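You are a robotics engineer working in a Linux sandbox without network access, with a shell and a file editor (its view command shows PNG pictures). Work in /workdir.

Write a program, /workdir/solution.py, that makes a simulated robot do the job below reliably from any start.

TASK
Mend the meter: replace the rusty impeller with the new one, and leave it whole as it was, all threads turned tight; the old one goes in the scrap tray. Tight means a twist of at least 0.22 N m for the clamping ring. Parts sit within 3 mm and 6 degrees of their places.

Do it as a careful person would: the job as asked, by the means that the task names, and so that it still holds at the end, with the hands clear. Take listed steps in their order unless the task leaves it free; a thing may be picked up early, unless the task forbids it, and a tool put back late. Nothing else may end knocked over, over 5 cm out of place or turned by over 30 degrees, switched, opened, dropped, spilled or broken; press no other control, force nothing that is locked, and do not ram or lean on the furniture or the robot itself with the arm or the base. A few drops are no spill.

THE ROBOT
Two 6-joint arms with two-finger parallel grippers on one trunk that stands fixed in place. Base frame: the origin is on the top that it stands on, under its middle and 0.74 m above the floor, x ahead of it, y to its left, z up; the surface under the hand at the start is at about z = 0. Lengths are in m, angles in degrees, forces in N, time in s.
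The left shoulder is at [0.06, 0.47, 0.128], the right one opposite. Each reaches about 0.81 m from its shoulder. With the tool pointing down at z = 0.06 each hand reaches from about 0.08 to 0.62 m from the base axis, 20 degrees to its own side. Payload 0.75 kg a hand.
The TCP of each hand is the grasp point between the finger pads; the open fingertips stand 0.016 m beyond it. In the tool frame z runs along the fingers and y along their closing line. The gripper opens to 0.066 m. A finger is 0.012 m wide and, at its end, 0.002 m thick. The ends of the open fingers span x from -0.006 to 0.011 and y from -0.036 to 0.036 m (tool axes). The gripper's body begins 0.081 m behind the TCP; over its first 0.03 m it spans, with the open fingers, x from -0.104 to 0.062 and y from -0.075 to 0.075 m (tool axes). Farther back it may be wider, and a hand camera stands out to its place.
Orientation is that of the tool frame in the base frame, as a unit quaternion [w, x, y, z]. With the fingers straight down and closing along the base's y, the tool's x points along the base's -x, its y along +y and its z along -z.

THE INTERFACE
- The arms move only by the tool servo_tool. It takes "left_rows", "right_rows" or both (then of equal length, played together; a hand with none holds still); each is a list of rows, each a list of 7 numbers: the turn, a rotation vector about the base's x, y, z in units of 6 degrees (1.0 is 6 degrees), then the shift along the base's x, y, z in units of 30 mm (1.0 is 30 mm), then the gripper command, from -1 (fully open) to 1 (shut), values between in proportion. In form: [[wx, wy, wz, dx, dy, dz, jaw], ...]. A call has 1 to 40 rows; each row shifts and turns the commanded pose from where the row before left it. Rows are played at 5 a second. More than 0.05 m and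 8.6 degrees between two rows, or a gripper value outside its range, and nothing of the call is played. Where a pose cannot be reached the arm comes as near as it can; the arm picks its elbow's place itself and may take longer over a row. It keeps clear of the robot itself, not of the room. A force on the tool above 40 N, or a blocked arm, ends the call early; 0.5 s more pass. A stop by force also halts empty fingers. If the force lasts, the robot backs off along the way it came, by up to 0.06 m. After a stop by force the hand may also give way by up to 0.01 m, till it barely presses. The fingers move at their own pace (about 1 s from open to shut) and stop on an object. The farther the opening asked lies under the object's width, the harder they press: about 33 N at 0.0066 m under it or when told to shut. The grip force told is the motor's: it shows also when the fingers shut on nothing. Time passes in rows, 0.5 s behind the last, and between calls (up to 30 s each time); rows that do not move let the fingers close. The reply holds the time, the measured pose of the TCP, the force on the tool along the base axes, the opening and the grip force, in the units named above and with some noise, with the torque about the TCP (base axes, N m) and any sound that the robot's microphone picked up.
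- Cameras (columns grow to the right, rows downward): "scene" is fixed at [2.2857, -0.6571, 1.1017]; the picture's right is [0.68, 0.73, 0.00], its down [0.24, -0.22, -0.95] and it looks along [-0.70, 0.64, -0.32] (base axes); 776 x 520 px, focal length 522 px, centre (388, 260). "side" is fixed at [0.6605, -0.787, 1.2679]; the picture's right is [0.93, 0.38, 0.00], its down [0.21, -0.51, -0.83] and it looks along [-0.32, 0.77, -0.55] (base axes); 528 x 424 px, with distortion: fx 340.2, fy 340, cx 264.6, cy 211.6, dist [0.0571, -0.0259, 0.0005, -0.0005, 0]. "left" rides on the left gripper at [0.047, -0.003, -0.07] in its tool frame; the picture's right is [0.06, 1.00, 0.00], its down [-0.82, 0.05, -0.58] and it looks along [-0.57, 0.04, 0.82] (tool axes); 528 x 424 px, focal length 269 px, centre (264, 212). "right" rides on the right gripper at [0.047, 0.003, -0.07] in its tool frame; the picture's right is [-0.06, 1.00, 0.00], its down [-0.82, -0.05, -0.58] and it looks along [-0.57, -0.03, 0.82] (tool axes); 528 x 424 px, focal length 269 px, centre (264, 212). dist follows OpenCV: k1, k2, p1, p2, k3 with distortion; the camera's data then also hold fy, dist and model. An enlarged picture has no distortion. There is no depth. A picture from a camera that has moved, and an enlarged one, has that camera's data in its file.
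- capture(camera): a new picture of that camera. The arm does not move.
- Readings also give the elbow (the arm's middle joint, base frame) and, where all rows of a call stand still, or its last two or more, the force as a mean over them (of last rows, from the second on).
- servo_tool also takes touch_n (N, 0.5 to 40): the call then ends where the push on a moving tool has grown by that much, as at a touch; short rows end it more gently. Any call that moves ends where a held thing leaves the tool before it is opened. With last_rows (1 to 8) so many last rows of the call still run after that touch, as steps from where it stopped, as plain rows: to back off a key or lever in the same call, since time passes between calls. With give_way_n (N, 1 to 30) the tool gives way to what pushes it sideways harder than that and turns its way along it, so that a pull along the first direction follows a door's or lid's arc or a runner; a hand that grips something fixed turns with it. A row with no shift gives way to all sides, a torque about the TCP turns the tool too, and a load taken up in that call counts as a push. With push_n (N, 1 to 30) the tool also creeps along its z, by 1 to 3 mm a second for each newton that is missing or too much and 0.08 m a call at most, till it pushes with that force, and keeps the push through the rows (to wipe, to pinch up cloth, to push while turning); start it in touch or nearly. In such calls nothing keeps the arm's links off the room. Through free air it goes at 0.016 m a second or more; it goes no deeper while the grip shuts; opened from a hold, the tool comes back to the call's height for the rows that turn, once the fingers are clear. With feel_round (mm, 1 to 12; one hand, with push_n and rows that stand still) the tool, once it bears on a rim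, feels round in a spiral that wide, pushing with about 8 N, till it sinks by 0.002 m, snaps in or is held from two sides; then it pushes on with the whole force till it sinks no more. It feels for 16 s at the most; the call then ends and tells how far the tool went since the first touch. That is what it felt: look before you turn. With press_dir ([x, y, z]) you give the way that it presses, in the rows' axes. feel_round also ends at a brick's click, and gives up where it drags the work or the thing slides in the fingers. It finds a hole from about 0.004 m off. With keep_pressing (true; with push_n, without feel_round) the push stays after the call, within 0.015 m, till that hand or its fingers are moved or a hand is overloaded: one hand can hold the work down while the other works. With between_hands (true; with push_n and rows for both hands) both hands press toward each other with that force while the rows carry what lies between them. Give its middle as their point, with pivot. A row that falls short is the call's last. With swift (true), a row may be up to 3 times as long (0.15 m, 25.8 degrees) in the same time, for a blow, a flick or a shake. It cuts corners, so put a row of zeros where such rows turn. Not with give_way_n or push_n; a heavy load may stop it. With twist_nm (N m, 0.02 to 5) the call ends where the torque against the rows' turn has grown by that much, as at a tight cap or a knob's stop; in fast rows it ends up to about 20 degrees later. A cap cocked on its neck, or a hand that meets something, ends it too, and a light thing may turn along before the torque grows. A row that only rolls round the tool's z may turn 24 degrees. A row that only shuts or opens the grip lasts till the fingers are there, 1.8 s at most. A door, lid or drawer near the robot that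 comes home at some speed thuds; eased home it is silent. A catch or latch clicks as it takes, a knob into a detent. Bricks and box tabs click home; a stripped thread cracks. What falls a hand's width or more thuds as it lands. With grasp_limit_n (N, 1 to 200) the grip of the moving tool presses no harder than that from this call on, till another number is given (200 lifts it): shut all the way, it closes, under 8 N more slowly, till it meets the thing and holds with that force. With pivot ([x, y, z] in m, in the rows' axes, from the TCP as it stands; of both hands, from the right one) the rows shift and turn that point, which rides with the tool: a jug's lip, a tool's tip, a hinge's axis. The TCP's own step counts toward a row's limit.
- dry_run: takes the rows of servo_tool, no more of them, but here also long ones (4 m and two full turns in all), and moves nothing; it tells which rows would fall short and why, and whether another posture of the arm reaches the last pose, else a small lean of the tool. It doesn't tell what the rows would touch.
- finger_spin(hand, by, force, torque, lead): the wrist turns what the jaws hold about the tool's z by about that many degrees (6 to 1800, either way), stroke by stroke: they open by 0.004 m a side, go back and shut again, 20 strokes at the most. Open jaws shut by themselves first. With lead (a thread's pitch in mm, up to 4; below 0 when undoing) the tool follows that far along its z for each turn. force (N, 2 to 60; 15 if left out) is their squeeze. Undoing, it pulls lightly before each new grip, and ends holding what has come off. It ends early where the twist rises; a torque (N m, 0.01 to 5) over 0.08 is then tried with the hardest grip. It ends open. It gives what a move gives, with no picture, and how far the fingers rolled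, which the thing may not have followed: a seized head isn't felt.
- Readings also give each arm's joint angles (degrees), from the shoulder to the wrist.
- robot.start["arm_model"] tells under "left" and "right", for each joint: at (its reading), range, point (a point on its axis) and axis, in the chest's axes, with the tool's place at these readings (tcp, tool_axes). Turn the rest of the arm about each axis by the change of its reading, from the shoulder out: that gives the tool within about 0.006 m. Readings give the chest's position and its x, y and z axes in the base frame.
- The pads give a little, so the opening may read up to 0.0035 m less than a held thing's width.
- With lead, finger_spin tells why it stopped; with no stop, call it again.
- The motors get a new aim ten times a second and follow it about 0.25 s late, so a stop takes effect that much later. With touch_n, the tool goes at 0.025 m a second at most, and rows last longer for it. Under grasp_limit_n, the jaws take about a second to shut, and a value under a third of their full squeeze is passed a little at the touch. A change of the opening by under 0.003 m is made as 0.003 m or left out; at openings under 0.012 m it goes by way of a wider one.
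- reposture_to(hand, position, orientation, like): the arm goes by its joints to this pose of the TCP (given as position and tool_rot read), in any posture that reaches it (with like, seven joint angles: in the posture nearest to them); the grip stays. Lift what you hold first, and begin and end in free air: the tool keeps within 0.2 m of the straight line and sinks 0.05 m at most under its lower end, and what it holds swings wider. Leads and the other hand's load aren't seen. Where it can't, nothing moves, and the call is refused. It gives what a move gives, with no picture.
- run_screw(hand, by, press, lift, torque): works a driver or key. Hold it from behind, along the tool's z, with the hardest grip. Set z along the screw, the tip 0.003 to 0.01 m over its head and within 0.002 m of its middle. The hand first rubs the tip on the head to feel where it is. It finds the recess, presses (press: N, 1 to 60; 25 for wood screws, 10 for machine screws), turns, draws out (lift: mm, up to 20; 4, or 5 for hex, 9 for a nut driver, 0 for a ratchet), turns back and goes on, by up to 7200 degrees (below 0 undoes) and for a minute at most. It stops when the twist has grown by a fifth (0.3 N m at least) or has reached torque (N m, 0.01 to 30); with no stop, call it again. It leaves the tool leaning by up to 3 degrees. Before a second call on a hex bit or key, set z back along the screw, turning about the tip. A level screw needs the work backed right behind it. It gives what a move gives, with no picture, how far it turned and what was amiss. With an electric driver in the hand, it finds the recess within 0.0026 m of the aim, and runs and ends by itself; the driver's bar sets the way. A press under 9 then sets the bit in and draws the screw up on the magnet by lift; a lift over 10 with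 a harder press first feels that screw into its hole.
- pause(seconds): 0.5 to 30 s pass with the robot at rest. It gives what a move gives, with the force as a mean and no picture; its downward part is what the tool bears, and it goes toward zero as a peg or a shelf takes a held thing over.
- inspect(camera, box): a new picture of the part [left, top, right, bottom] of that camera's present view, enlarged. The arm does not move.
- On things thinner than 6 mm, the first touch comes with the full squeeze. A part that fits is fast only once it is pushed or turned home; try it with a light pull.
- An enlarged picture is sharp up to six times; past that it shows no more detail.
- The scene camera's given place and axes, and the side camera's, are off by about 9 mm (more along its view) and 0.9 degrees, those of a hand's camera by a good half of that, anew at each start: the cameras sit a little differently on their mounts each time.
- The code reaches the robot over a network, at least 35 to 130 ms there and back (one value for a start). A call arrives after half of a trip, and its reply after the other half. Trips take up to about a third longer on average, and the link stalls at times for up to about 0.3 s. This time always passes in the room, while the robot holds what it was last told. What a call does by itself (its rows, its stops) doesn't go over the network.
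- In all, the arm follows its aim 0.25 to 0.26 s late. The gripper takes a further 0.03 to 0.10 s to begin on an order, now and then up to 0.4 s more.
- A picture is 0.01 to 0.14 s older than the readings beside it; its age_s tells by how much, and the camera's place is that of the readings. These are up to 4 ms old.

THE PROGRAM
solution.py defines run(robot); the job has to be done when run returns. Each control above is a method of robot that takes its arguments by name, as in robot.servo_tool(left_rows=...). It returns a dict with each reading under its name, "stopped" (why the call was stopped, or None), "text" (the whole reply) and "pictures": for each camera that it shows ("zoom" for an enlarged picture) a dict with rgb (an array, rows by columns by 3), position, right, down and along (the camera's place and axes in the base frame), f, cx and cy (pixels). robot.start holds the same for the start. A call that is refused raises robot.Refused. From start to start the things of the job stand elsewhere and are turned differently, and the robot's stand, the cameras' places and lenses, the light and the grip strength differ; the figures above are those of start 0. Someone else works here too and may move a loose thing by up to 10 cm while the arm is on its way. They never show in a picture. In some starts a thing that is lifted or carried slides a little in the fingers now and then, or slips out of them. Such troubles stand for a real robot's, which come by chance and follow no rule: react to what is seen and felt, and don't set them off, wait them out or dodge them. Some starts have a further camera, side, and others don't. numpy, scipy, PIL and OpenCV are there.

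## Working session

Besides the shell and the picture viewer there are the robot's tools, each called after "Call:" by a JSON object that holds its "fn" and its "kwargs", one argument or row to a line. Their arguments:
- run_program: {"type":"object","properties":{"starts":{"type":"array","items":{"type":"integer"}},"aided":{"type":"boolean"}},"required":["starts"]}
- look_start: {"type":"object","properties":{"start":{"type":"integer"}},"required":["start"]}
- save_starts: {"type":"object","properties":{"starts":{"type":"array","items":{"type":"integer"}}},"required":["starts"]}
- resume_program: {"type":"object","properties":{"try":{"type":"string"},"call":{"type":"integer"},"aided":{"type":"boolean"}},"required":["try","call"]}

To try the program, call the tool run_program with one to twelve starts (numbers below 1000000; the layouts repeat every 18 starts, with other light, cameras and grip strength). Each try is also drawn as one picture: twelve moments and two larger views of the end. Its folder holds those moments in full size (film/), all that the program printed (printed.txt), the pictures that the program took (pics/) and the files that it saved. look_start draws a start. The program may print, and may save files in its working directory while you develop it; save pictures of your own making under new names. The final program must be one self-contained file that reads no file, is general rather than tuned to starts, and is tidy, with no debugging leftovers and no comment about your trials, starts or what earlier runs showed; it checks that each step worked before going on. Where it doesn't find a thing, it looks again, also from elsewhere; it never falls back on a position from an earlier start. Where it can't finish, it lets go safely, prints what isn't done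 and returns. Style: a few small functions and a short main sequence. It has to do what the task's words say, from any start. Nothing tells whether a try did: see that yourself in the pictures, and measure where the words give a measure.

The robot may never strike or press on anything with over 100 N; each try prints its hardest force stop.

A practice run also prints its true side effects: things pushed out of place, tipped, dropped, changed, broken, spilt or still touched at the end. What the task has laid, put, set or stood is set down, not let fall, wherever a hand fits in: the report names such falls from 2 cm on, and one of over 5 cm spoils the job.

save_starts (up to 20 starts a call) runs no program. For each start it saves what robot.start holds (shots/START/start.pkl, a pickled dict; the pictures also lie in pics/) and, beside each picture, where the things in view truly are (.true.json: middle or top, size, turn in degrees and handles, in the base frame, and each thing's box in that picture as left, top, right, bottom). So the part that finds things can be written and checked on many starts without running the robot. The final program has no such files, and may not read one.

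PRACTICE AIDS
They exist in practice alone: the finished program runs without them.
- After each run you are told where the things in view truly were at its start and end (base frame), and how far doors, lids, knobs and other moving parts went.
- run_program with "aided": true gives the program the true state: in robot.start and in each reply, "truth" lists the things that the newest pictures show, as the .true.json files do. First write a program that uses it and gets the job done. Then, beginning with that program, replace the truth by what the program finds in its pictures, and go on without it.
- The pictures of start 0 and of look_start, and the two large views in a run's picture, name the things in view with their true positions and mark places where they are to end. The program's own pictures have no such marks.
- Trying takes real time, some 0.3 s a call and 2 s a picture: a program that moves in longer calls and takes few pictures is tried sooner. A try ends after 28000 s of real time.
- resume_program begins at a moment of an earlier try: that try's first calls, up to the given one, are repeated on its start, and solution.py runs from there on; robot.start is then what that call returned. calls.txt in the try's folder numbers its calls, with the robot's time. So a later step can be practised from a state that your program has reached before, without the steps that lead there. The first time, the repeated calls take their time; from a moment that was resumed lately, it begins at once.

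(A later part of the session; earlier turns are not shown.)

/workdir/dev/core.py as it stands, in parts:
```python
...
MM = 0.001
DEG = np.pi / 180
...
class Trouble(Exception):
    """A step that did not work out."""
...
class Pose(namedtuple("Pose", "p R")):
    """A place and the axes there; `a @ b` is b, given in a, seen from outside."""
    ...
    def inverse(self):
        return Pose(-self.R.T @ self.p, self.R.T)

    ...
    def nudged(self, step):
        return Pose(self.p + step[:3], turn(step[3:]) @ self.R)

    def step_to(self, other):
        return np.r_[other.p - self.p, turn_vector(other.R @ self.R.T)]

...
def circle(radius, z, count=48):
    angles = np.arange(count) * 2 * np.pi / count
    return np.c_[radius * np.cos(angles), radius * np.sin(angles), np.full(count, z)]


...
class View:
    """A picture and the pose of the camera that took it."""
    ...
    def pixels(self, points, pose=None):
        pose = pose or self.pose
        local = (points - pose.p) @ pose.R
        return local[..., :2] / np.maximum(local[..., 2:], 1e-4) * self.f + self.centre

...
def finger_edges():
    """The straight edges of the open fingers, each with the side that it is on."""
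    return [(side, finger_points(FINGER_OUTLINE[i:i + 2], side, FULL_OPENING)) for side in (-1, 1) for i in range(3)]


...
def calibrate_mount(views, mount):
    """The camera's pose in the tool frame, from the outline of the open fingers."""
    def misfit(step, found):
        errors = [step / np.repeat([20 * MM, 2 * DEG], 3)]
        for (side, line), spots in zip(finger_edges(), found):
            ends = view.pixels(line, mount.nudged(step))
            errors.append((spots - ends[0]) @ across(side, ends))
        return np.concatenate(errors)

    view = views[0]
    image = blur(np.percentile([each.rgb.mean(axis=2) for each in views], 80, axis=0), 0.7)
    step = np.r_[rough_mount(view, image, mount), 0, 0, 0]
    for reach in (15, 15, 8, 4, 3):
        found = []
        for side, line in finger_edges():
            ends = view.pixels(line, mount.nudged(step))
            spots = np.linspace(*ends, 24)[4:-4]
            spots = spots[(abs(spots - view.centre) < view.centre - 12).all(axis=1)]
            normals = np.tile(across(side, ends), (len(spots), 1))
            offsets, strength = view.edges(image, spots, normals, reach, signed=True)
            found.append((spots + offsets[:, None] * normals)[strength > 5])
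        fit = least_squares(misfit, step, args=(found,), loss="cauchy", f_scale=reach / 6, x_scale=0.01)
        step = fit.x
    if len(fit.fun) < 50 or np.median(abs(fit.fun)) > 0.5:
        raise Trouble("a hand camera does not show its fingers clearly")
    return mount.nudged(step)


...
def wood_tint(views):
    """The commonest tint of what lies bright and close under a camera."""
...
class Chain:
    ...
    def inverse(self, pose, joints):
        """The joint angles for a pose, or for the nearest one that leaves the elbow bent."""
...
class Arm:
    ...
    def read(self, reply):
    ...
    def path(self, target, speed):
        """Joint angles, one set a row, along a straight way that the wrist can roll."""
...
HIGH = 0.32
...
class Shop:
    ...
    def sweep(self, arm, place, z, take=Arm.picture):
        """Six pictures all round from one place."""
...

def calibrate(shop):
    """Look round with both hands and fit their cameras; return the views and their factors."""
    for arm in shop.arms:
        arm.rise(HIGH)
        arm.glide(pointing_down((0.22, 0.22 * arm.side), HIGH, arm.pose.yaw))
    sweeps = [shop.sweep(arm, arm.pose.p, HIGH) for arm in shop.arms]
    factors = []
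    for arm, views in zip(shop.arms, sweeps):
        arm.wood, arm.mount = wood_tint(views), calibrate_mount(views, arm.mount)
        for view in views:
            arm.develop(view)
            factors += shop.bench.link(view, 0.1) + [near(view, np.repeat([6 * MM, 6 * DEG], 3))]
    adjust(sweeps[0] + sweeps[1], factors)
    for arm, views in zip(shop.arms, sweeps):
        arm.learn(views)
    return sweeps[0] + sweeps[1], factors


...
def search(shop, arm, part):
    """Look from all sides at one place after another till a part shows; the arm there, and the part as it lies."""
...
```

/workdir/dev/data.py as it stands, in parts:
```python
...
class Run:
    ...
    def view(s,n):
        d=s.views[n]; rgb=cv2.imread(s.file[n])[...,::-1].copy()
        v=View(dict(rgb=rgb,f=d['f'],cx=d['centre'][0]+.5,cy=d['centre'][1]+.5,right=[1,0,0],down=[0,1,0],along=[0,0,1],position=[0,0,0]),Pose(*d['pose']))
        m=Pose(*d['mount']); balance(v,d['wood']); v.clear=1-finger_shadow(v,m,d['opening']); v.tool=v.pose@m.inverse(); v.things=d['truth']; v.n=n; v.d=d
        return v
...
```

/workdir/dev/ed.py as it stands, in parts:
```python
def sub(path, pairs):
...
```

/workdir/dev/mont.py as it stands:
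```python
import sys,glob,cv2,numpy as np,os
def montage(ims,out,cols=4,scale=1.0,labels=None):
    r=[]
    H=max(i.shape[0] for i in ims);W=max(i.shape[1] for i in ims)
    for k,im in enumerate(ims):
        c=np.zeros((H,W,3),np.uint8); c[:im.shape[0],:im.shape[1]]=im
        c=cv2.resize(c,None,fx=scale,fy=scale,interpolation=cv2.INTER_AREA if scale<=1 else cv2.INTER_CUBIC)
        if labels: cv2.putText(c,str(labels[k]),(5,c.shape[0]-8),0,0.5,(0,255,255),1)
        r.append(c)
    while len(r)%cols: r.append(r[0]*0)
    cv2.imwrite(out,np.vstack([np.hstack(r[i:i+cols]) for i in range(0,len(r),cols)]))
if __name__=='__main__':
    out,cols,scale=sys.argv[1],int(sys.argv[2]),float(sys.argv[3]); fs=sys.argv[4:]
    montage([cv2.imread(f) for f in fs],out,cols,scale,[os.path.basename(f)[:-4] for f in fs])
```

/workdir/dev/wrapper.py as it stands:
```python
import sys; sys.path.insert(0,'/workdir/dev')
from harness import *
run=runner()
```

```bash
cd /workdir && du -sh runs/065_start534 runs/064_start225 runs/059_start214; ls -laS runs/064_start225 | head -6; ls runs | cut -c1-3 | uniq -c | tr '\n' ' '; cat > /tmp/cal.py <<'E'
import sys; sys.path.insert(0,'/workdir/dev')
from data import *
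import core
def load(f):
    j=json.load(open(f[:-4]+'.json')); j['rgb']=cv2.imread(f)[...,::-1].copy(); return View(j)
st=pickle.load(open('shots/540/start.pkl','rb'))
real=core.least_squares
def ls(f,x,**k):
    r=real(f,x,**k); print('   start',x*U,'->',r.x*U,len(r.fun),np.median(abs(r.fun)).round(2),[len(s) for s in k['args'][0]]); G.append((r,k['args'][0])); return r
core.least_squares=ls
ims=[]
for name in 'left','right':
    G=[]
    w,x,y,z=st[name+'_tool_rot']; told=Pose(np.array(st[name+'_position']),Rotation.from_quat([x,y,z,w]).as_matrix())
    m=told.inverse()@View(st['pictures'][name]).told; print(name,m.p*1000,m.R.round(3).tolist())
    vs=[load(f) for f in sorted(glob.glob(f'runs/065_start540/pics/*_{name}.png'))[1:7]]
    try: calibrate_mount(vs,m)
    except Trouble as e: print(e)
    im=np.percentile([v.rgb for v in vs],80,axis=0).astype(np.uint8)[...,::-1]
    im=cv2.resize(im,None,fx=1.8,fy=1.8)
    r,found=G[-1]
    for (side,line),sp in zip(finger_edges(),found):
        e=(vs[0].pixels(line,m.nudged(r.x))+.5)*1.8-.5
        cv2.line(im,tuple(e[0].round().astype(int).tolist()),tuple(e[1].round().astype(int).tolist()),(0,255,0),1,cv2.LINE_AA)
        for s in sp: cv2.circle(im,tuple(((s+.5)*1.8-.5).round().astype(int).tolist()),2,(0,0,255),-1)
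    ims.append(im); print(r.fun.round(1))
cv2.imwrite('/tmp/cal540.png',np.hstack(ims))
E
python3 /tmp/cal.py
```

```text
31M	runs/065_start534
111M	runs/064_start225
271M	runs/059_start214
total 81792
-rw-r--r--   1 agent agent 16384417 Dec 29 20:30 ck9.pkl
-rw-r--r--   1 agent agent 12994993 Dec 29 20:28 ck8.pkl
-rw-r--r--   1 agent agent 11068513 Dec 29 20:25 ck7.pkl
-rw-r--r--   1 agent agent  8540726 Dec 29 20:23 ck6.pkl
-rw-r--r--   1 agent agent  7572838 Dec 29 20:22 ck5.pkl
      9 020       1 021       1 022       2 023       8 024       1 025       1 026       1 027       1 028       1 029       1 030       8 031       1 032      10 033       3 034      10 035       1 036       1 037      12 038      10 039      12 041      12 042      12 043       2 044      12 045       1 046       1 047       1 048       1 049       6 050       1 051       6 052      10 053       1 054      12 055      12 056      12 057      12 058      12 059       1 060      12 061      12 062      12 063      12 064      12 065 left [ 47.1245  -2.8547 -70.0919] [[0.061, -0.818, -0.572], [0.998, 0.05, 0.035], [-0.0, -0.573, 0.819]]
   start [0. 0. 0. 0. 0. 0.] -> [0. 0. 0. 0. 0. 0.] 102 1.25 [16, 16, 16, 16, 16, 16]
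   start [0. 0. 0. 0. 0. 0.] -> [ 0. -0.  0.  0.  0.  0.] 102 1.25 [16, 16, 16, 16, 16, 16]
   start [ 0. -0.  0.  0.  0.  0.] -> [ 0. -0.  0.  0.  0.  0.] 102 1.25 [16, 16, 16, 16, 16, 16]
   start [ 0. -0.  0.  0.  0.  0.] -> [ 0.  0.  0. -0.  0. -0.] 98 1.25 [16, 16, 12, 16, 16, 16]
   start [ 0.  0.  0. -0.  0. -0.] -> [ 0.  0.  0. -0.  0. -0.] 91 1.25 [16, 16, 5, 16, 16, 16]
a hand camera does not show its fingers clearly
[ 0.   0.   0.  -0.   0.  -0.  -1.5 -1.5 -2.  -1.5 -2.  -1.7 -1.7 -1.7 -1.5 -1.5 -1.5 -1.2 -1.2 -1.2 -1.  -1.5  2.5  2.5  2.5  2.3  2.   2.5  2.5  2.5  2.3  2.   2.8  2.5  2.5  2.3  2.3  2.   2.8
  2.8  2.5  2.8  2.8 -0.7 -0.5 -0.5 -0.7 -1.  -0.2 -0.5 -0.7 -1.  -0.7 -0.5 -0.7 -0.7 -1.  -0.5 -0.7  1.5  1.   0.7  1.2  1.   1.   1.5  1.   0.7  1.2  1.2  0.7  1.2  1.2  0.7  0.7  0.7  1.   1.
  1.2  1.2  1.2  1.5  0.7  1.   1.   1.   1.2  1.2  1.5  1.5  0.7]
right [ 46.9865   2.652  -70.2828] [[-0.061, -0.818, -0.572], [0.998, -0.05, -0.034], [-0.0, -0.573, 0.82]]
   start [-2. -8.  2.  0.  0.  0.] -> [-3.7952 -7.4485  1.3138  0.7253  0.8799 -0.1381] 102 0.19 [16, 16, 16, 16, 16, 16]
   start [-3.7952 -7.4485  1.3138  0.7253  0.8799 -0.1381] -> [-3.5418 -7.6831  1.6176  0.6314  0.608  -0.2555] 102 0.22 [16, 16, 16, 16, 16, 16]
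   start [-3.5418 -7.6831  1.6176  0.6314  0.608  -0.2555] -> [-3.6318 -7.7226  1.4907  0.6135  0.6961 -0.2552] 102 0.21 [16, 16, 16, 16, 16, 16]
   start [-3.6318 -7.7226  1.4907  0.6135  0.6961 -0.2552] -> [-3.6414 -7.7776  1.48    0.58    0.7083 -0.2771] 102 0.25 [16, 16, 16, 16, 16, 16]
   start [-3.6414 -7.7776  1.48    0.58    0.7083 -0.2771] -> [-3.673  -7.7709  1.4843  0.5846  0.7331 -0.2666] 102 0.25 [16, 16, 16, 16, 16, 16]
[-0.2 -0.4  0.1  0.3  0.4 -0.1 -0.5  0.3  0.3  0.   0.  -0.2 -0.2 -0.2 -0.2 -0.5  0.3  0.3  0.   0.   0.  -0.2 -0.   0.5  0.2 -0.  -0.3  0.5  0.2 -0.  -0.3  0.5  0.2 -0.3 -0.5  0.2 -0.  -0.3 -0.5
  0.5 -0.5 -0.5 -0.5  0.2 -0.8  0.2 -0.8 -0.8  0.2  0.2 -0.  -0.  -0.   0.  -0.3 -0.   0.2  0.2 -0.3 -0.3 -0.   0.2  0.5 -0.3 -0.3 -0.   0.2  0.5 -0.3 -0.2 -0.2 -0.4  0.3  0.1 -0.2 -0.4  0.3  0.1
 -0.2  0.3  0.3  0.1  0.6  0.3  0.1 -0.2 -0.4 -0.4  0.3  0.1  0.1  0.1 -0.2 -0.2 -0.2 -0.4 -0.4 -0.4  0.4  0.4  0.1  0.1]
```

View /tmp/cal540.png

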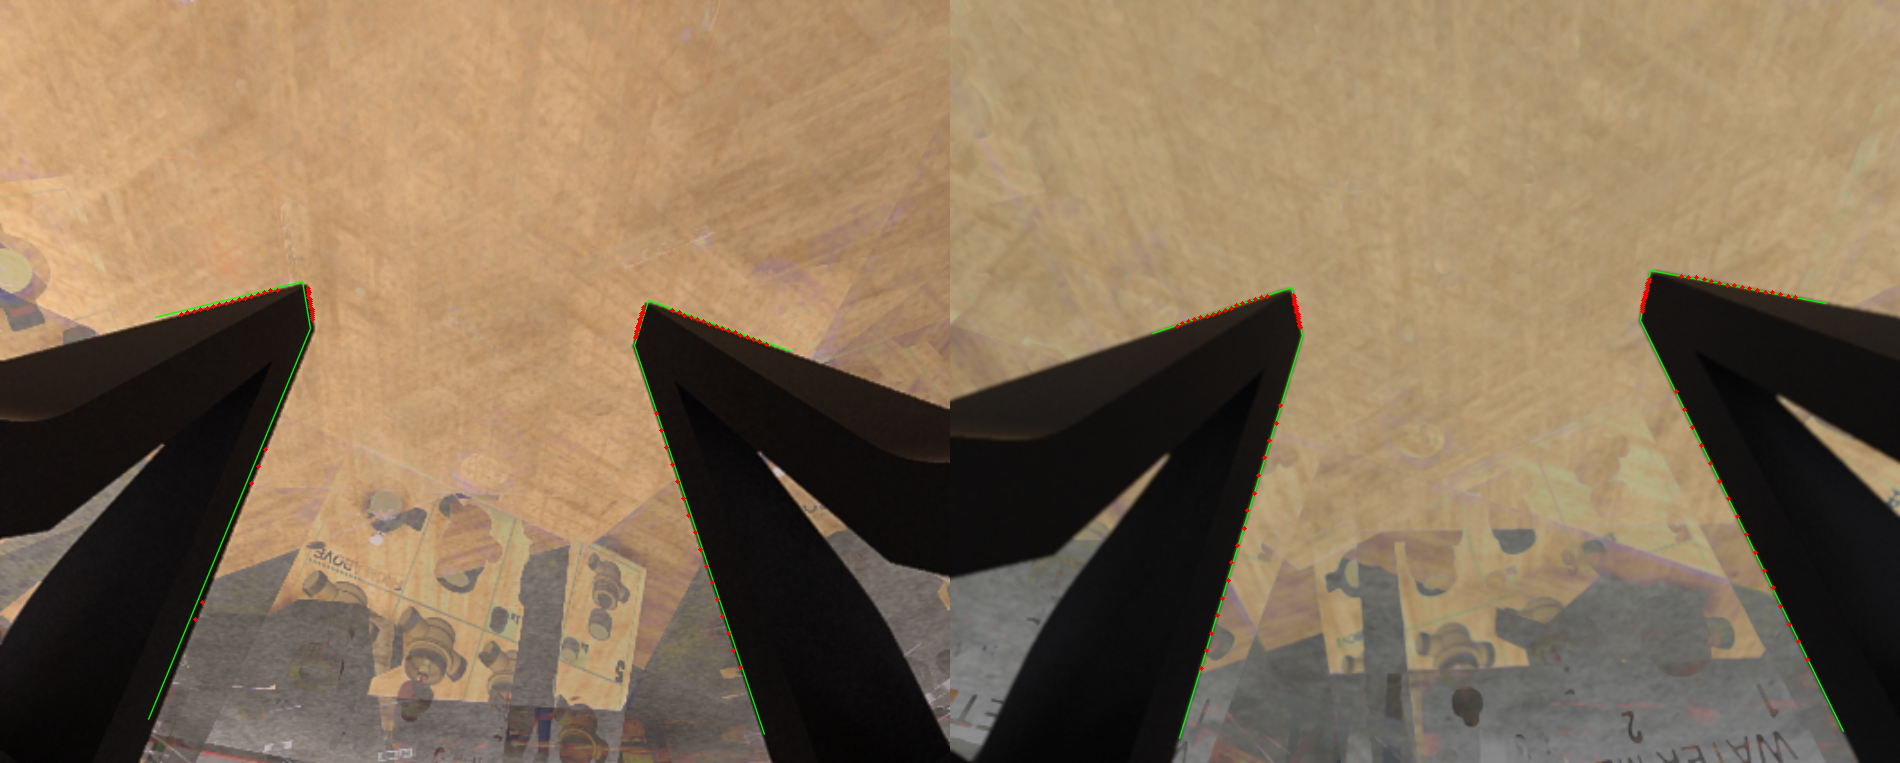

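```bash
cd /workdir && grep -n "least_squares" src/*.py; python3 - <<'E'
import sys; sys.path.insert(0,'dev')
from ed import sub
sub('25_fingers.py',[
('''from the outline of the open fingers."""
    def misfit(step, found):
        errors = [step / np.repeat([20 * MM, 2 * DEG], 3)]
        for (side, line), spots in zip(finger_edges(), found):
            ends = view.pixels(line, mount.nudged(step))
''','''from the outline of the open fingers, or None."""
    def misfit(change):
        errors = [(step + change) / np.repeat([20 * MM, 2 * DEG], 3)]
        for (side, line), spots in zip(finger_edges(), found):
            ends = view.pixels(line, mount.nudged(step + change))
'''),
('''        fit = least_squares(misfit, step, args=(found,), loss="cauchy", f_scale=reach / 6, x_scale=0.01)
        step = fit.x
    if len(fit.fun) < 50 or np.median(abs(fit.fun)) > 0.5:
        raise Trouble("a hand camera does not show its fingers clearly")
    return mount.nudged(step)
''','''        fit = least_squares(misfit, np.zeros(6), loss="cauchy", f_scale=reach / 6, x_scale=0.01)
        step = step + fit.x
    return mount.nudged(step) if len(fit.fun) >= 50 and np.median(abs(fit.fun)) < 0.5 else None
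''')])
sub('50_survey.py',[
('''def calibrate(shop):
''','''def find_mount(shop, arm, views):
    """The pose of a hand's camera, from the given views or else from others taken elsewhere."""
    for x, y in (0.3, 0.3), (0.16, 0.3), (0.34, 0.2):
        mount = calibrate_mount(views, arm.mount)
        if mount:
            return mount
        views = shop.sweep(arm, (x, y * arm.side), HIGH)
    raise Trouble("a hand camera does not show its fingers clearly")


def calibrate(shop):
'''),
('wood_tint(views), calibrate_mount(views, arm.mount)','wood_tint(views), find_mount(shop, arm, views)')])
E
python3 dev/build.py; nproc; cat > /tmp/cal2.py <<'E'
import sys; sys.path.insert(0,'/workdir/dev')
from data import *
import core, sol_065 as old
from multiprocessing import Pool
cv2.setNumThreads(1)
def load(f):
    j=json.load(open(f[:-4]+'.json')); j['rgb']=cv2.imread(f)[...,::-1].copy(); return View(j)
st=pickle.load(open('shots/540/start.pkl','rb')); M={}
for name in 'left','right':
    w,x,y,z=st[name+'_tool_rot']; told=Pose(np.array(st[name+'_position']),Rotation.from_quat([x,y,z,w]).as_matrix())
    M[name]=told.inverse()@View(st['pictures'][name]).told
real=core.least_squares; G=[]
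def ls(f,x,**k):
    r=real(f,x,**k); G.append(r); return r
core.least_squares=ls
def one(a):
    d,name=a
    fs=[f for f in sorted(glob.glob(f'{d}/pics/*_{name}.png')) if '/000_' not in f][:6]
    if len(fs)<6 or int(os.path.basename(fs[-1])[:3])>60: return None
    vs=[load(f) for f in fs]
    n=calibrate_mount(vs,M[name])
    try: o=old.calibrate_mount(vs,M[name])
    except old.Trouble: o=None
    return d,name,len(G[-1].fun),np.median(abs(G[-1].fun)),None if n is None else M[name].step_to(n)*U,None if (o is None or n is None) else n.step_to(o)*U
with Pool(3) as p: R=[r for r in p.map(one,[(d,n) for d in sorted(glob.glob('runs/0[3-9]*')) for n in M]) if r]
print(len(R),'count min',min(r[2] for r in R),'median resid max',np.sort([r[3] for r in R])[-6:])
S=np.array([r[4] for r in R if r[4] is not None]); print('std',S.std(0),'max',abs(S).max(0))
D=np.array([r[5] for r in R if r[5] is not None]); print('diff max',abs(D).max(0))
for r in R:
    if r[5] is None: print(r)
E
OMP_NUM_THREADS=1 OPENBLAS_NUM_THREADS=1 timeout 570 python3 /tmp/cal2.py
```

```text
src/10_geometry.py:15:from scipy.optimize import least_squares
src/25_fingers.py:56:        fit = least_squares(misfit, step, args=(found,), loss="cauchy", f_scale=reach / 6, x_scale=0.01)
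2
492 count min 98 median resid max [0.2473 0.2478 0.2478 0.2491 0.2495 0.2534]
std [4.262  3.2825 5.2386 0.3956 0.3212 0.3361] max [15.6217 12.1246 13.7059  1.1147  1.1599  1.1955]
diff max [0. 0. 0. 0. 0. 0.]
('runs/035_start111', 'left', 102, np.float64(0.20831895347159432), array([-0.6448, -1.8744, -1.1152, -0.3303,  0.1607, -0.3594]), None)
('runs/035_start116', 'right', 102, np.float64(0.20886103845477516), array([ 1.4266,  0.0481,  0.7184,  0.5415, -0.7856,  0.0268]), None)
('runs/065_start540', 'left', 102, np.float64(0.04839487398597779), array([ 1.0298, -0.3249, -1.688 , -0.0394, -0.0723,  0.0314]), None)
```

```bash
cd /workdir && ls runs/065_start536/pics/*.png | sort | tail -52 | xargs -n1 basename | tr '\n' ' '; python3 dev/mont.py /tmp/all536.png 9 0.39 $(ls runs/065_start536/pics/*.png | grep -v scene | grep -v side | sort | tail -54| head -45)
```

```text
258_right.png 263_right.png 274_right.png 278_right.png 290_right.png 295_right.png 300_right.png 311_right.png 315_right.png 325_right.png 331_right.png 336_right.png 347_right.png 351_right.png 357_right.png 360_right.png 363_right.png 367_right.png 370_right.png 376_right.png 380_right.png 387_right.png 390_right.png 393_right.png 396_right.png 399_right.png 406_right.png 410_right.png 416_right.png 419_right.png 422_right.png 426_right.png 429_right.png 435_right.png 439_right.png 445_right.png 449_right.png 455_right.png 460_right.png 475_right.png 490_right.png 508_right.png 512_right.png 517_right.png 526_right.png 530_right.png 538_right.png 542_right.png 548_right.png 558_right.png 562_right.png 577_right.png 
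```

View /tmp/all536.png

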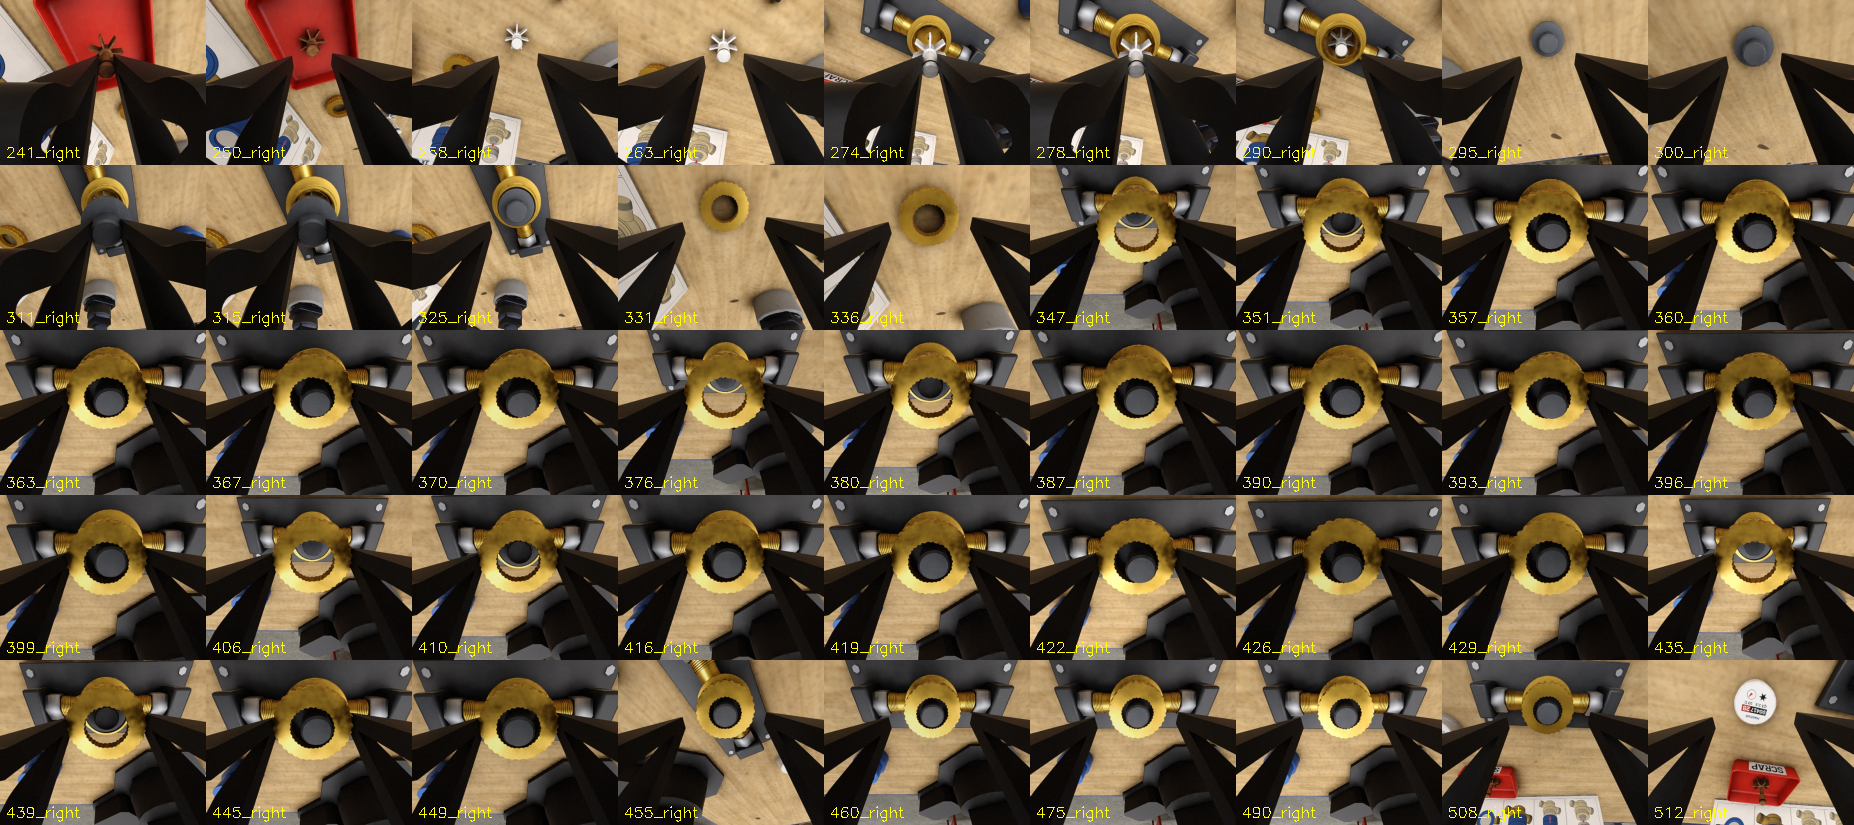

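```bash
cd /workdir && find runs -maxdepth 2 -name 'ck*.pkl' \( -path 'runs/02*' -o -path 'runs/03*' -o -path 'runs/04*' -o -path 'runs/05*' \) -delete; df -h . | tail -1; cp dev/wrapper.py solution.py
```

```text
/dev/vda        252G   16G   66G  20% /
```

Call:
{"fn": "run_program", "kwargs": {
  "starts": [536,540],
  "aided": true
}}

```text
start 536: the program ran to its end; ended at 778 s after 482 calls; force stops 0; side effects: none; picture: runs/067_start536/film.png
truly, at the start (base frame, m): new impeller middle [0.136, -0.109, 0.025], turned -7.0 degrees; meter register middle [0.11, -0.244, 0.087], turned -45.0 degrees; meter hood middle [0.11, -0.244, 0.077], turned -45.0 degrees; scrap top [0.368, -0.184, 0.004], turned -45.0 degrees; scrap tray middle [0.368, -0.184, 0.015], turned -45.0 degrees
truly, at the end (base frame, m): new impeller middle [0.111, -0.243, 0.053], turned -7.0 degrees; meter register middle [0.11, -0.243, 0.087], turned -45.0 degrees; meter hood middle [0.11, -0.244, 0.077], turned -45.0 degrees; rusty impeller middle [0.368, -0.181, 0.029], turned -45.0 degrees; scrap top [0.368, -0.184, 0.004], turned -45.0 degrees; scrap tray middle [0.368, -0.184, 0.015], turned -45.0 degrees
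The ring is tight at 0.42 N m.
Trying again: the register is not where it was
The meter is mended.

start 540: the program ran to its end; ended at 715 s after 451 calls; force stops 0; side effects: none; picture: runs/067_start540/film.png
truly, at the start (base frame, m): new impeller middle [0.141, -0.167, 0.025], turned 99.0 degrees; meter register middle [0.245, 0.0, 0.087], turned 90.0 degrees; meter hood middle [0.245, 0.0, 0.077], turned 90.0 degrees; scrap top [0.02, 0.14, 0.004], turned 90.0 degrees; scrap tray middle [0.02, 0.14, 0.015], turned 90.0 degrees
truly, at the end (base frame, m): new impeller middle [0.245, 0.0, 0.053], turned 99.0 degrees; meter register middle [0.245, 0.0, 0.087], turned 91.0 degrees; meter hood middle [0.245, 0.0, 0.077], turned 91.0 degrees; rusty impeller middle [0.011, 0.139, 0.029], turned 90.0 degrees; scrap top [0.02, 0.14, 0.004], turned 90.0 degrees
The ring is tight at 0.48 N m.
The meter is mended.
```

```bash
cd /workdir && grep -n "survey" runs/067_start536/log.txt | cut -c1-220; grep -A62 "refit ring" runs/067_start536/log.txt | cut -c1-190 | tail -44; cat dev/replay.py | head -40
```

```text
37:  42   69.2  survey ([ 107.2 -244.3    0. ] y135 t0.0) [0.11, -0.244, 0.077] tray ([ 363. -183.    0.] y135 t0.0) [0.368, -0.184, 0.015] new ([ 132. -108.   52.] y-0 t0.0) [0.136, -0.109, 0.025]
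 299  458.0       glide r miss [ 0.  -0.2  0.4  0.3  0.2 -0.1] p[-135.6 -146.7   19.4] wr132 F[-1.4  0.6  3.7] T0.01 w66.0
 300  459.2       set_opening r 0 p[-135.7 -146.6   19. ] wr132 F[-1.8  0.7  6.4] T-0.09 w57.3
 301  460.4      glide r miss [ 0.3 -1.3 -1.7 -0.1  0.1 -0.1] p[-135.4 -147.9   37.3] wr131 F[-0.1 -0.6 -6.9] T-0.06 w57.3
 302  461.8      glide r miss [ 0.   0.9 -1.2  0.  -0.   0.2] p[-135.7 -145.6  129.8] wr132 F[ 0.4  1.  -5.7] T0.05 w57.3
 302  461.8   put right ring ([ 107.2 -244.3   77. ] y135 t0.0)
 302  461.8    lower right ([ 107.2 -244.3   80. ] y-57 t0.0)
 303  464.3       glide r miss [-1.8 -0.6  2.5  0.5 -0.2 -0.5] p[ 105.3 -244.9  133.5] wr149 F[0.1 7.1 1.4] T-0.11 w57.3
 304  465.1       glide r miss [-0.4 -0.8 -0.9 -0.2 -0.2  0.1] p[ 106.7 -245.2  130.1] wr150 F[-1.9  1.2  2.9] T-0.13 w57.3
 305  465.1       look 305 [-0.5 -0.1  0.3  0.1 -0.1 -0. ] 
 305  465.1     FIT ring pic 305 [0.51 0.51 0.51 0.51] step [0.4 0.5 0.  0.  0.  0. ] err [-2.5 -0.3 -0.5] tilt 0.5/0 yaw -132/-60.0
 306  468.2       glide r miss [ 0.2  0.2  0.4  0.1 -0.1  0.2] p[ 106.9 -244.7  120. ] wr150 F[-1.1  0.4  3.4] T-0.11 w57.3
 307  469.2       glide r miss [ 0.2  0.4  0.  -0.1 -0.1  0.2] p[ 107.  -244.5  114.5] wr150 F[1.2 0.9 4.2] T0.06 w57.3
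 308  470.3       glide r miss [ 0.2  0.1  0.5  0.1 -0.1  0.2] p[ 107.  -244.8  109.5] wr150 F[1.  1.5 3.3] T0.09 w57.3
 309  470.3       look 309 [ 0.1 -0.5  0.6  0.1 -0.  -0. ] 
 309  470.3     FIT ring pic 309 [0.49 0.49 0.5  0.5 ] step [-0.2 -0.  -0.   0.   0.   0. ] err [-3.  -0.1  0.4] tilt 0.3/0 yaw -132/-60.0
 310  473.4       glide r miss [ 0.2  0.4  0.1  0.1 -0.1  0.2] p[ 107.1 -244.4  102.2] wr150 F[1.3 0.5 2.3] T0.09 w57.3
 311  474.5       glide r miss [ 0.1  0.3  0.3  0.1 -0.1  0.1] p[ 106.9 -244.5   94.5] wr150 F[1.3 0.7 2. ] T0.04 w57.3
 312  475.5       glide r miss [ 0.1 -0.2 -0.7 -0.  -0.1 -0.4] p[ 106.9 -245.1   86.6] wr150 F[2.3 0.6 2.8] T0.09 w57.3
 313  476.5       glide r miss [ 1.2 -0.5  2.2 -0.1 -0.4 -0.3] p[ 108.  -245.4   82.2] wr150 F[ 1.9 -3.9 13.1] T0.1 w57.3
 314  478.1       push r 3 p[ 108.  -245.4   82.2] wr150 F[ 1.9 -0.5  9.3] T0.05 w57.3
 314  478.1     settle right ([ 107.2 -244.3   80. ] y-57 t0.0)
 315  478.1        look 315 [-0.2  0.8 -0.1 -0.2 -0.   0. ] 
 315  478.1      FIT ring pic 315 [0.53 0.53 0.54 0.54] step [ 0.1  0.2 -0.   0.   0.   0. ] err [-2.8  0.   0.1] tilt 0.4/0 yaw -132/-60.0
 315  478.1    screw_on right ring
 317  496.7       roll r -5.236 0.08727 twist_nm p[ 108.1 -244.6   79.8] wr-149 F[ 2.9 -0.8  5.1] T0.18 w57.3
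 317  496.7     let_go right
 318  498.8        set_opening r 0.066 p[ 108.1 -244.9   79.7] wr-149 F[-1.9 -3.7 -0.5] T-0.08 w66.0
 319  500.1        glide r miss [-1.4  0.7  0.9  0.1  0.2 -0.5] p[ 106.7 -244.2  100.6] wr-150 F[ 1.  -1.7 -5.9] T0.11 w66.0
 320  501.0        glide r miss [ 0.  -0.8 -0.5  0.  -0.4 -0.4] p[ 108.1 -245.7  114.2] wr-150 F[-1.5 -0.5 -6.3] T-0.09 w66.0
 320  501.0     confirm right ring ([ 107.2 -244.3   79.2] y135 t0.0)
 321  501.0        look 321 [-0.2  0.3  0.3 -0.   0.  -0. ] 
 321  501.0      FIT ring pic 321 [0.57 0.57 0.57 0.57] step [ 0.  -0.2  0.   0.   0.   0. ] err [-2.8 -0.5 -0.8] tilt 0.0/0 yaw 135/1.0
 321  501.0     take_hold right ring ([0. 0. 0.] y93 t180.0) 0.1145
 321  501.0        set_opening r 0.066 p[ 107.9 -245.3  114.5] wr-150 F[-1.5 -0.5 -6.3] T-0.09 w66.0
 323  513.0        glide r miss [-1.5  1.1  1.2 -0.   0.3  0.2] p[ 105.7 -243.4  115.7] wr150 F[-0.8  2.6  1.2] T-0.08 w66.0
 324  513.8        glide r miss [ 1.1  0.3  0.   0.   0.4 -0.1] p[ 108.3 -244.2  114.2] wr150 F[-1.5  7.   2. ] T-0.05 w66.0
 325  513.8        look 325 [ 0.1 -0.1  0.9  0.2 -0.   0. ] 
 326  515.2        glide r miss [ 0.4  0.3  0.  -0.   0.   0.4] p[ 107.6 -244.2  100. ] wr150 F[1.6 2.  4.2] T0.08 w66.0
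 327  516.2        glide r miss [-0.6  0.1 -0.1 -0.3  0.  -0. ] p[ 106.6 -244.4   89.5] wr150 F[0.9 0.9 3.1] T0.11 w66.0
 328  517.3        glide r miss [-0.2  0.2 -0.8 -0.3  0.  -0.2] p[ 107.  -244.3   83.5] wr150 F[-1.6  1.1  3.6] T-0.13 w66.0
 329  518.3        glide r miss [-0.2  0.3  0.9 -0.3  0.1 -0.2] p[ 107.  -244.2   80. ] wr150 F[-1.6  1.3  4. ] T-0.05 w66.0
 330  520.0        set_opening r 0 p[ 108.3 -244.9   79.4] wr150 F[0.1 2.4 7. ] T-0.05 w57.5
 332  535.1       roll r -5.238 0.08727 twist_nm p[ 108.1 -244.4   77.5] wr-150 F[1.2 2.1 1.4] T0.13 w57.5
 332  535.1     let_go right
import sys; sys.path.insert(0,'/workdir/dev')
from core import *
import pickle, time, glob
from mont import montage
np.set_printoptions(precision=4, suppress=True, linewidth=200)
U=np.repeat([1000,57.3],3)
class Replay:
    def __init__(s,run):
        s.log=pickle.load(open(f'/workdir/runs/{run}/log.pkl','rb')); s.start=s.log[0]['r']; s.i=0
    def capture(s,camera): return s.log[s.i]['r']
    def things(s):
        d={}
        for e in s.log:
            for t in e['r'].get('truth') or []:
                if 'centre' in t: d.setdefault(t['name'],t)
        return d
def survey_views(run,n=12):
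    R=Replay(run); arms={h:Arm(R,h) for h in('left','right')}; V={h:[] for h in arms}
    for R.i,e in enumerate(R.log):
        if e['name']=='servo_tool':
            for a in arms.values(): a.read(e['r'])
        if e['name']=='capture' and sum(map(len,V.values()))<n: h=e['kw']['camera']; V[h].append(arms[h].picture())
    return R,list(arms.values()),list(V.values())
```

```bash
cd /workdir && cat > /tmp/p536.py <<'E'
import sys; sys.path.insert(0,'/workdir/dev')
from data import *
def load(f):
    j=json.load(open(f[:-4]+'.json')); j['rgb']=cv2.imread(f)[...,::-1].copy(); return View(j)
st=pickle.load(open('shots/540/start.pkl','rb')); name='right'
w,x,y,z=st[name+'_tool_rot']; told=Pose(np.array(st[name+'_position']),Rotation.from_quat([x,y,z,w]).as_matrix())
M=told.inverse()@View(st['pictures'][name]).told
for f in sorted(glob.glob('runs/065_start536/pics/*_right.png')):
    n=int(os.path.basename(f)[:3])
    if 330<n<500:
        t=load(f).told@M.inverse(); print(n,(t.p*1000).round(1),round(t.yaw/DEG,1),(t.R[:2,2]/DEG).round(1))
E
python3 /tmp/p536.py; grep -n capture runs/065_start536/calls.txt | awk -F: '$1>300 && $1<420' | cut -d: -f2 | tr '\n' ';'
python3 dev/mont.py /tmp/z536.png 3 1.2 $(for n in 351 357 363 393 422 449; do echo runs/065_start536/pics/${n}_right.png; done)
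```

```text
331 [247.5 -79.8  77.9] 135.9 [1.1 0.5]
336 [247.8 -83.6  48.1] 135.8 [0.9 0.6]
347 [ 105.9 -241.   130.4] -131.9 [0.5 0.1]
351 [ 105.8 -241.4  109.4] -131.8 [0.5 1. ]
357 [ 104.6 -240.3   83.8] -131.5 [0.9 0.2]
360 [ 104.7 -240.3   84.3] -131.4 [0.9 0.9]
363 [ 106.2 -239.4   84.1] -131.8 [0.8 1.3]
367 [ 106.7 -238.7   83.9] -131.7 [0.8 1.1]
370 [ 106.8 -238.3   83.7] -131.5 [0.9 1. ]
376 [ 104.2 -239.5  133. ] -131.7 [0.7 0.5]
380 [ 105.5 -242.2  108. ] -131.9 [0.7 0.9]
387 [ 104.8 -240.2   83.2] -131.5 [1.  0.4]
390 [ 105.  -239.9   83.2] -131.7 [0.6 1. ]
393 [ 107.4 -236.7   83.3] -131.5 [0.8 1.5]
396 [ 106.4 -236.9   83.7] -131.4 [2.4 3.5]
399 [ 102.3 -241.5   83.6] -131.6 [3.1 4.2]
406 [ 104.8 -241.4  132.2] -131.2 [2.8 3.1]
410 [ 104.8 -241.5  109.4] -132.3 [2.3 2.8]
416 [ 103.9 -241.    84.4] -131.5 [2.6 2.3]
419 [ 104.9 -240.1   84.3] -131.8 [2.1 2.1]
422 [ 106.4 -236.2   84.5] -131.7 [2.6 4. ]
426 [ 105.7 -237.2   84.7] -131.6 [4.  5.5]
429 [ 103.3 -241.    84.8] -131.6 [4.1 5.6]
435 [ 104.5 -242.1  131.4] -131.5 [3.3 4. ]
439 [ 105.2 -241.6  108.7] -132.1 [3.2 3.5]
445 [ 104.3 -239.6   83.7] -131.3 [3.  2.9]
449 [ 106.3 -241.8   81.4] -131.9 [3.  3.3]
455 [ 106.2 -242.   112.8] -71.8 [1.1 0.5]
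460 [ 106.3 -238.5  115.7] -131.9 [0.4 0.5]
475 [ 106.1 -238.9  114. ] -131.6 [0.9 0.3]
490 [ 105.1 -236.9  113.8] -131.1 [0.9 0.6]
307 464.2 s capture;311 469.5 s capture;317 477.3 s capture;320 481.8 s capture;323 486.2 s capture;326 490.7 s capture;329 495.3 s capture;335 503.5 s capture;339 508.6 s capture;345 516.7 s capture;348 521.5 s capture;351 526.1 s capture;354 530.6 s capture;357 535.5 s capture;363 543.4 s capture;367 548.8 s capture;373 556.7 s capture;376 561.4 s capture;379 566.2 s capture;382 571.5 s capture;385 576.7 s capture;391 584.6 s capture;395 589.9 s capture;401 598.0 s capture;404 602.6 s capture;410 622.1 s capture;414 635.0 s capture;
```

View /tmp/z536.png

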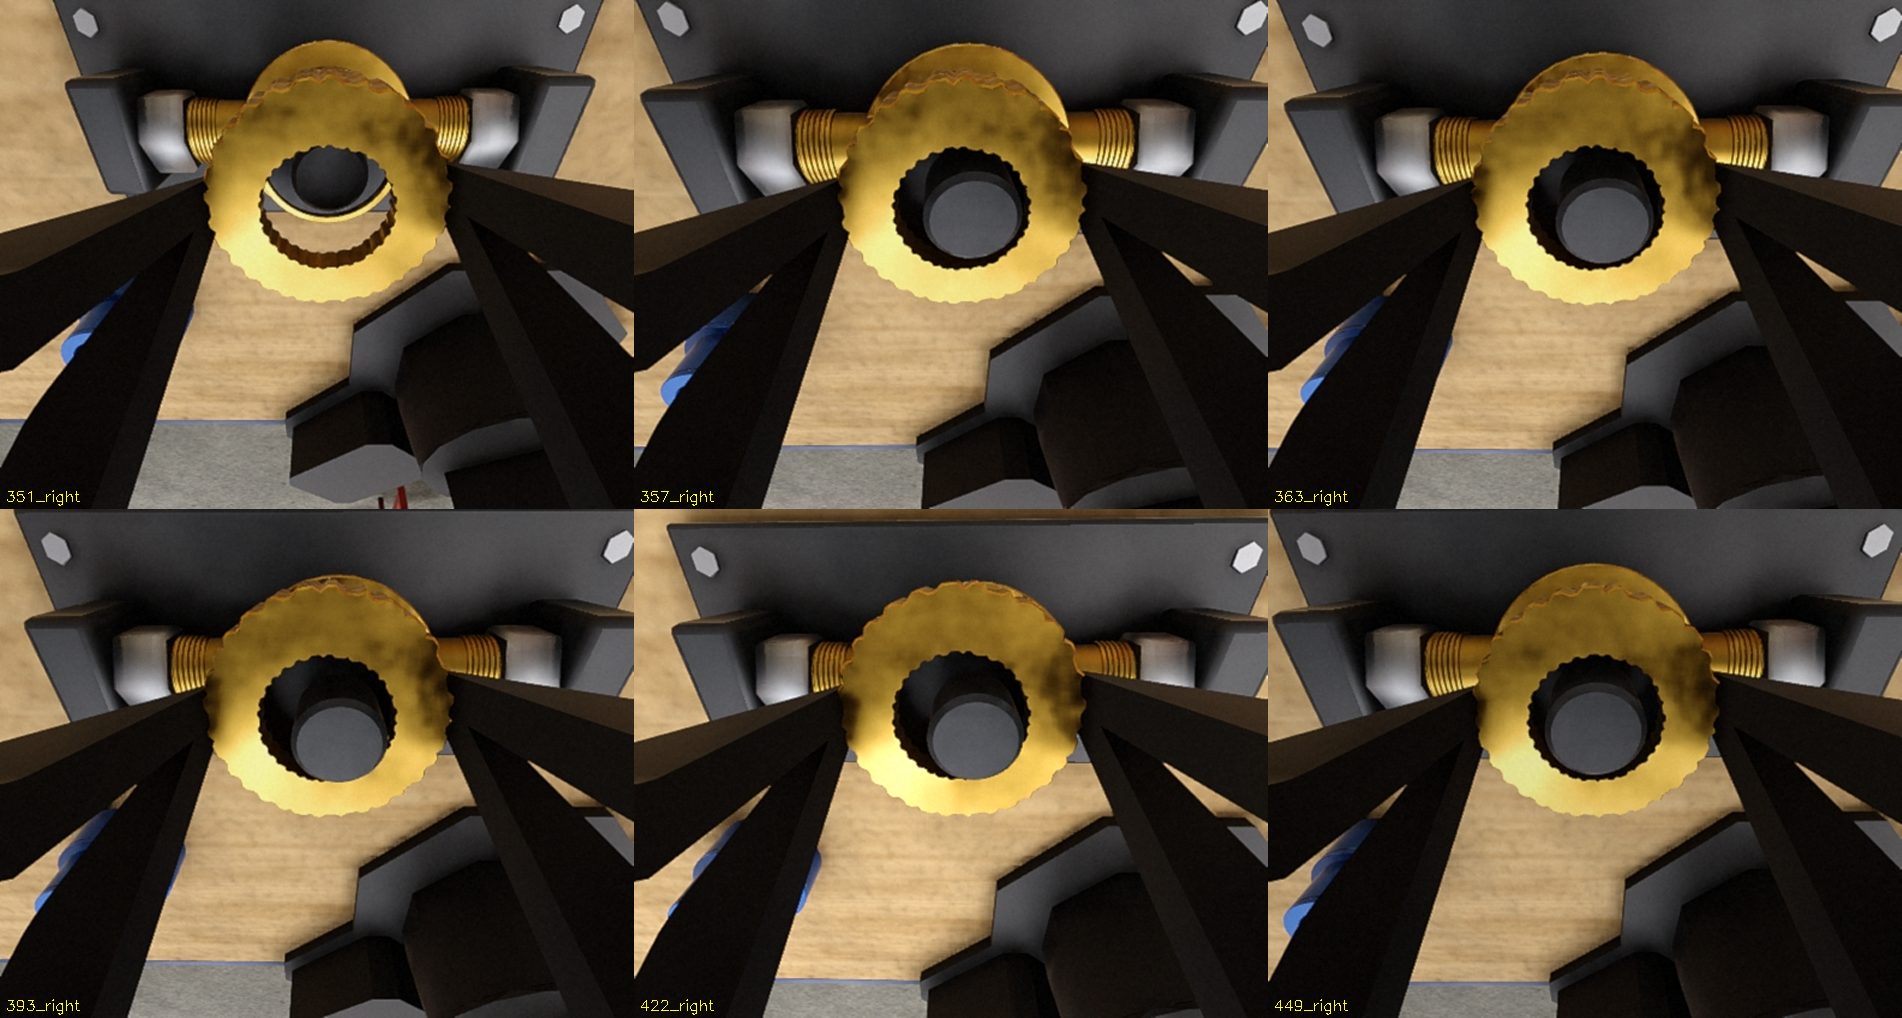

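```bash
cd /workdir && cat > /tmp/settle.py <<'E'
import glob,re,collections,sys
C=collections.Counter(); ex=[]
for d in sorted(glob.glob(sys.argv[1] if len(sys.argv)>1 else 'runs/0[4-9]*_start*')):
    try: L=open(d+'/log.txt').read().split('\n')
    except: continue
    part=None
    for i,l in enumerate(L):
        m=re.search(r' put \w+ (.*?) \(',l)
        if m: part=m[1]
        m=re.match(r'.{12}( *)settle',l)
        if m:
            dep=len(m[1]); j=i+1
            while j<len(L) and len(L[j])>12 and len(L[j][12:])-len(L[j][12:].lstrip())>dep: j+=1
            n=sum('push' in x for x in L[i:j]); bad=any('XX' in x for x in L[i:j])
            C[part,n,bad]+=1
            if n>=2: ex.append((d,i+1,j,part,n,bad))
for k in sorted(C): print(k,C[k])
for e in ex: print(e)
E
python3 /tmp/settle.py
```

```text
('hood', 0, False) 109
('hood', 1, False) 1
('new impeller', 0, False) 100
('new impeller', 1, False) 7
('new impeller', 2, False) 1
('new impeller', 4, False) 3
('new impeller', 5, True) 3
('plate', 0, False) 111
('register', 0, False) 146
('register', 1, False) 1
('ring', 0, False) 104
('ring', 1, False) 5
('ring', 2, False) 2
('ring', 5, True) 1
('runs/041_start146', 321, 335, 'new impeller', 2, False)
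('runs/041_start147', 432, 442, 'ring', 2, False)
('runs/043_start163', 426, 447, 'ring', 5, True)
('runs/055_start167', 372, 399, 'new impeller', 5, True)
('runs/055_start167', 420, 449, 'new impeller', 5, True)
('runs/055_start173', 371, 397, 'new impeller', 4, False)
('runs/057_start194', 323, 342, 'new impeller', 4, False)
('runs/057_start203', 373, 399, 'new impeller', 5, True)
('runs/057_start203', 423, 439, 'new impeller', 4, False)
('runs/064_start228', 418, 428, 'ring', 2, False)
```

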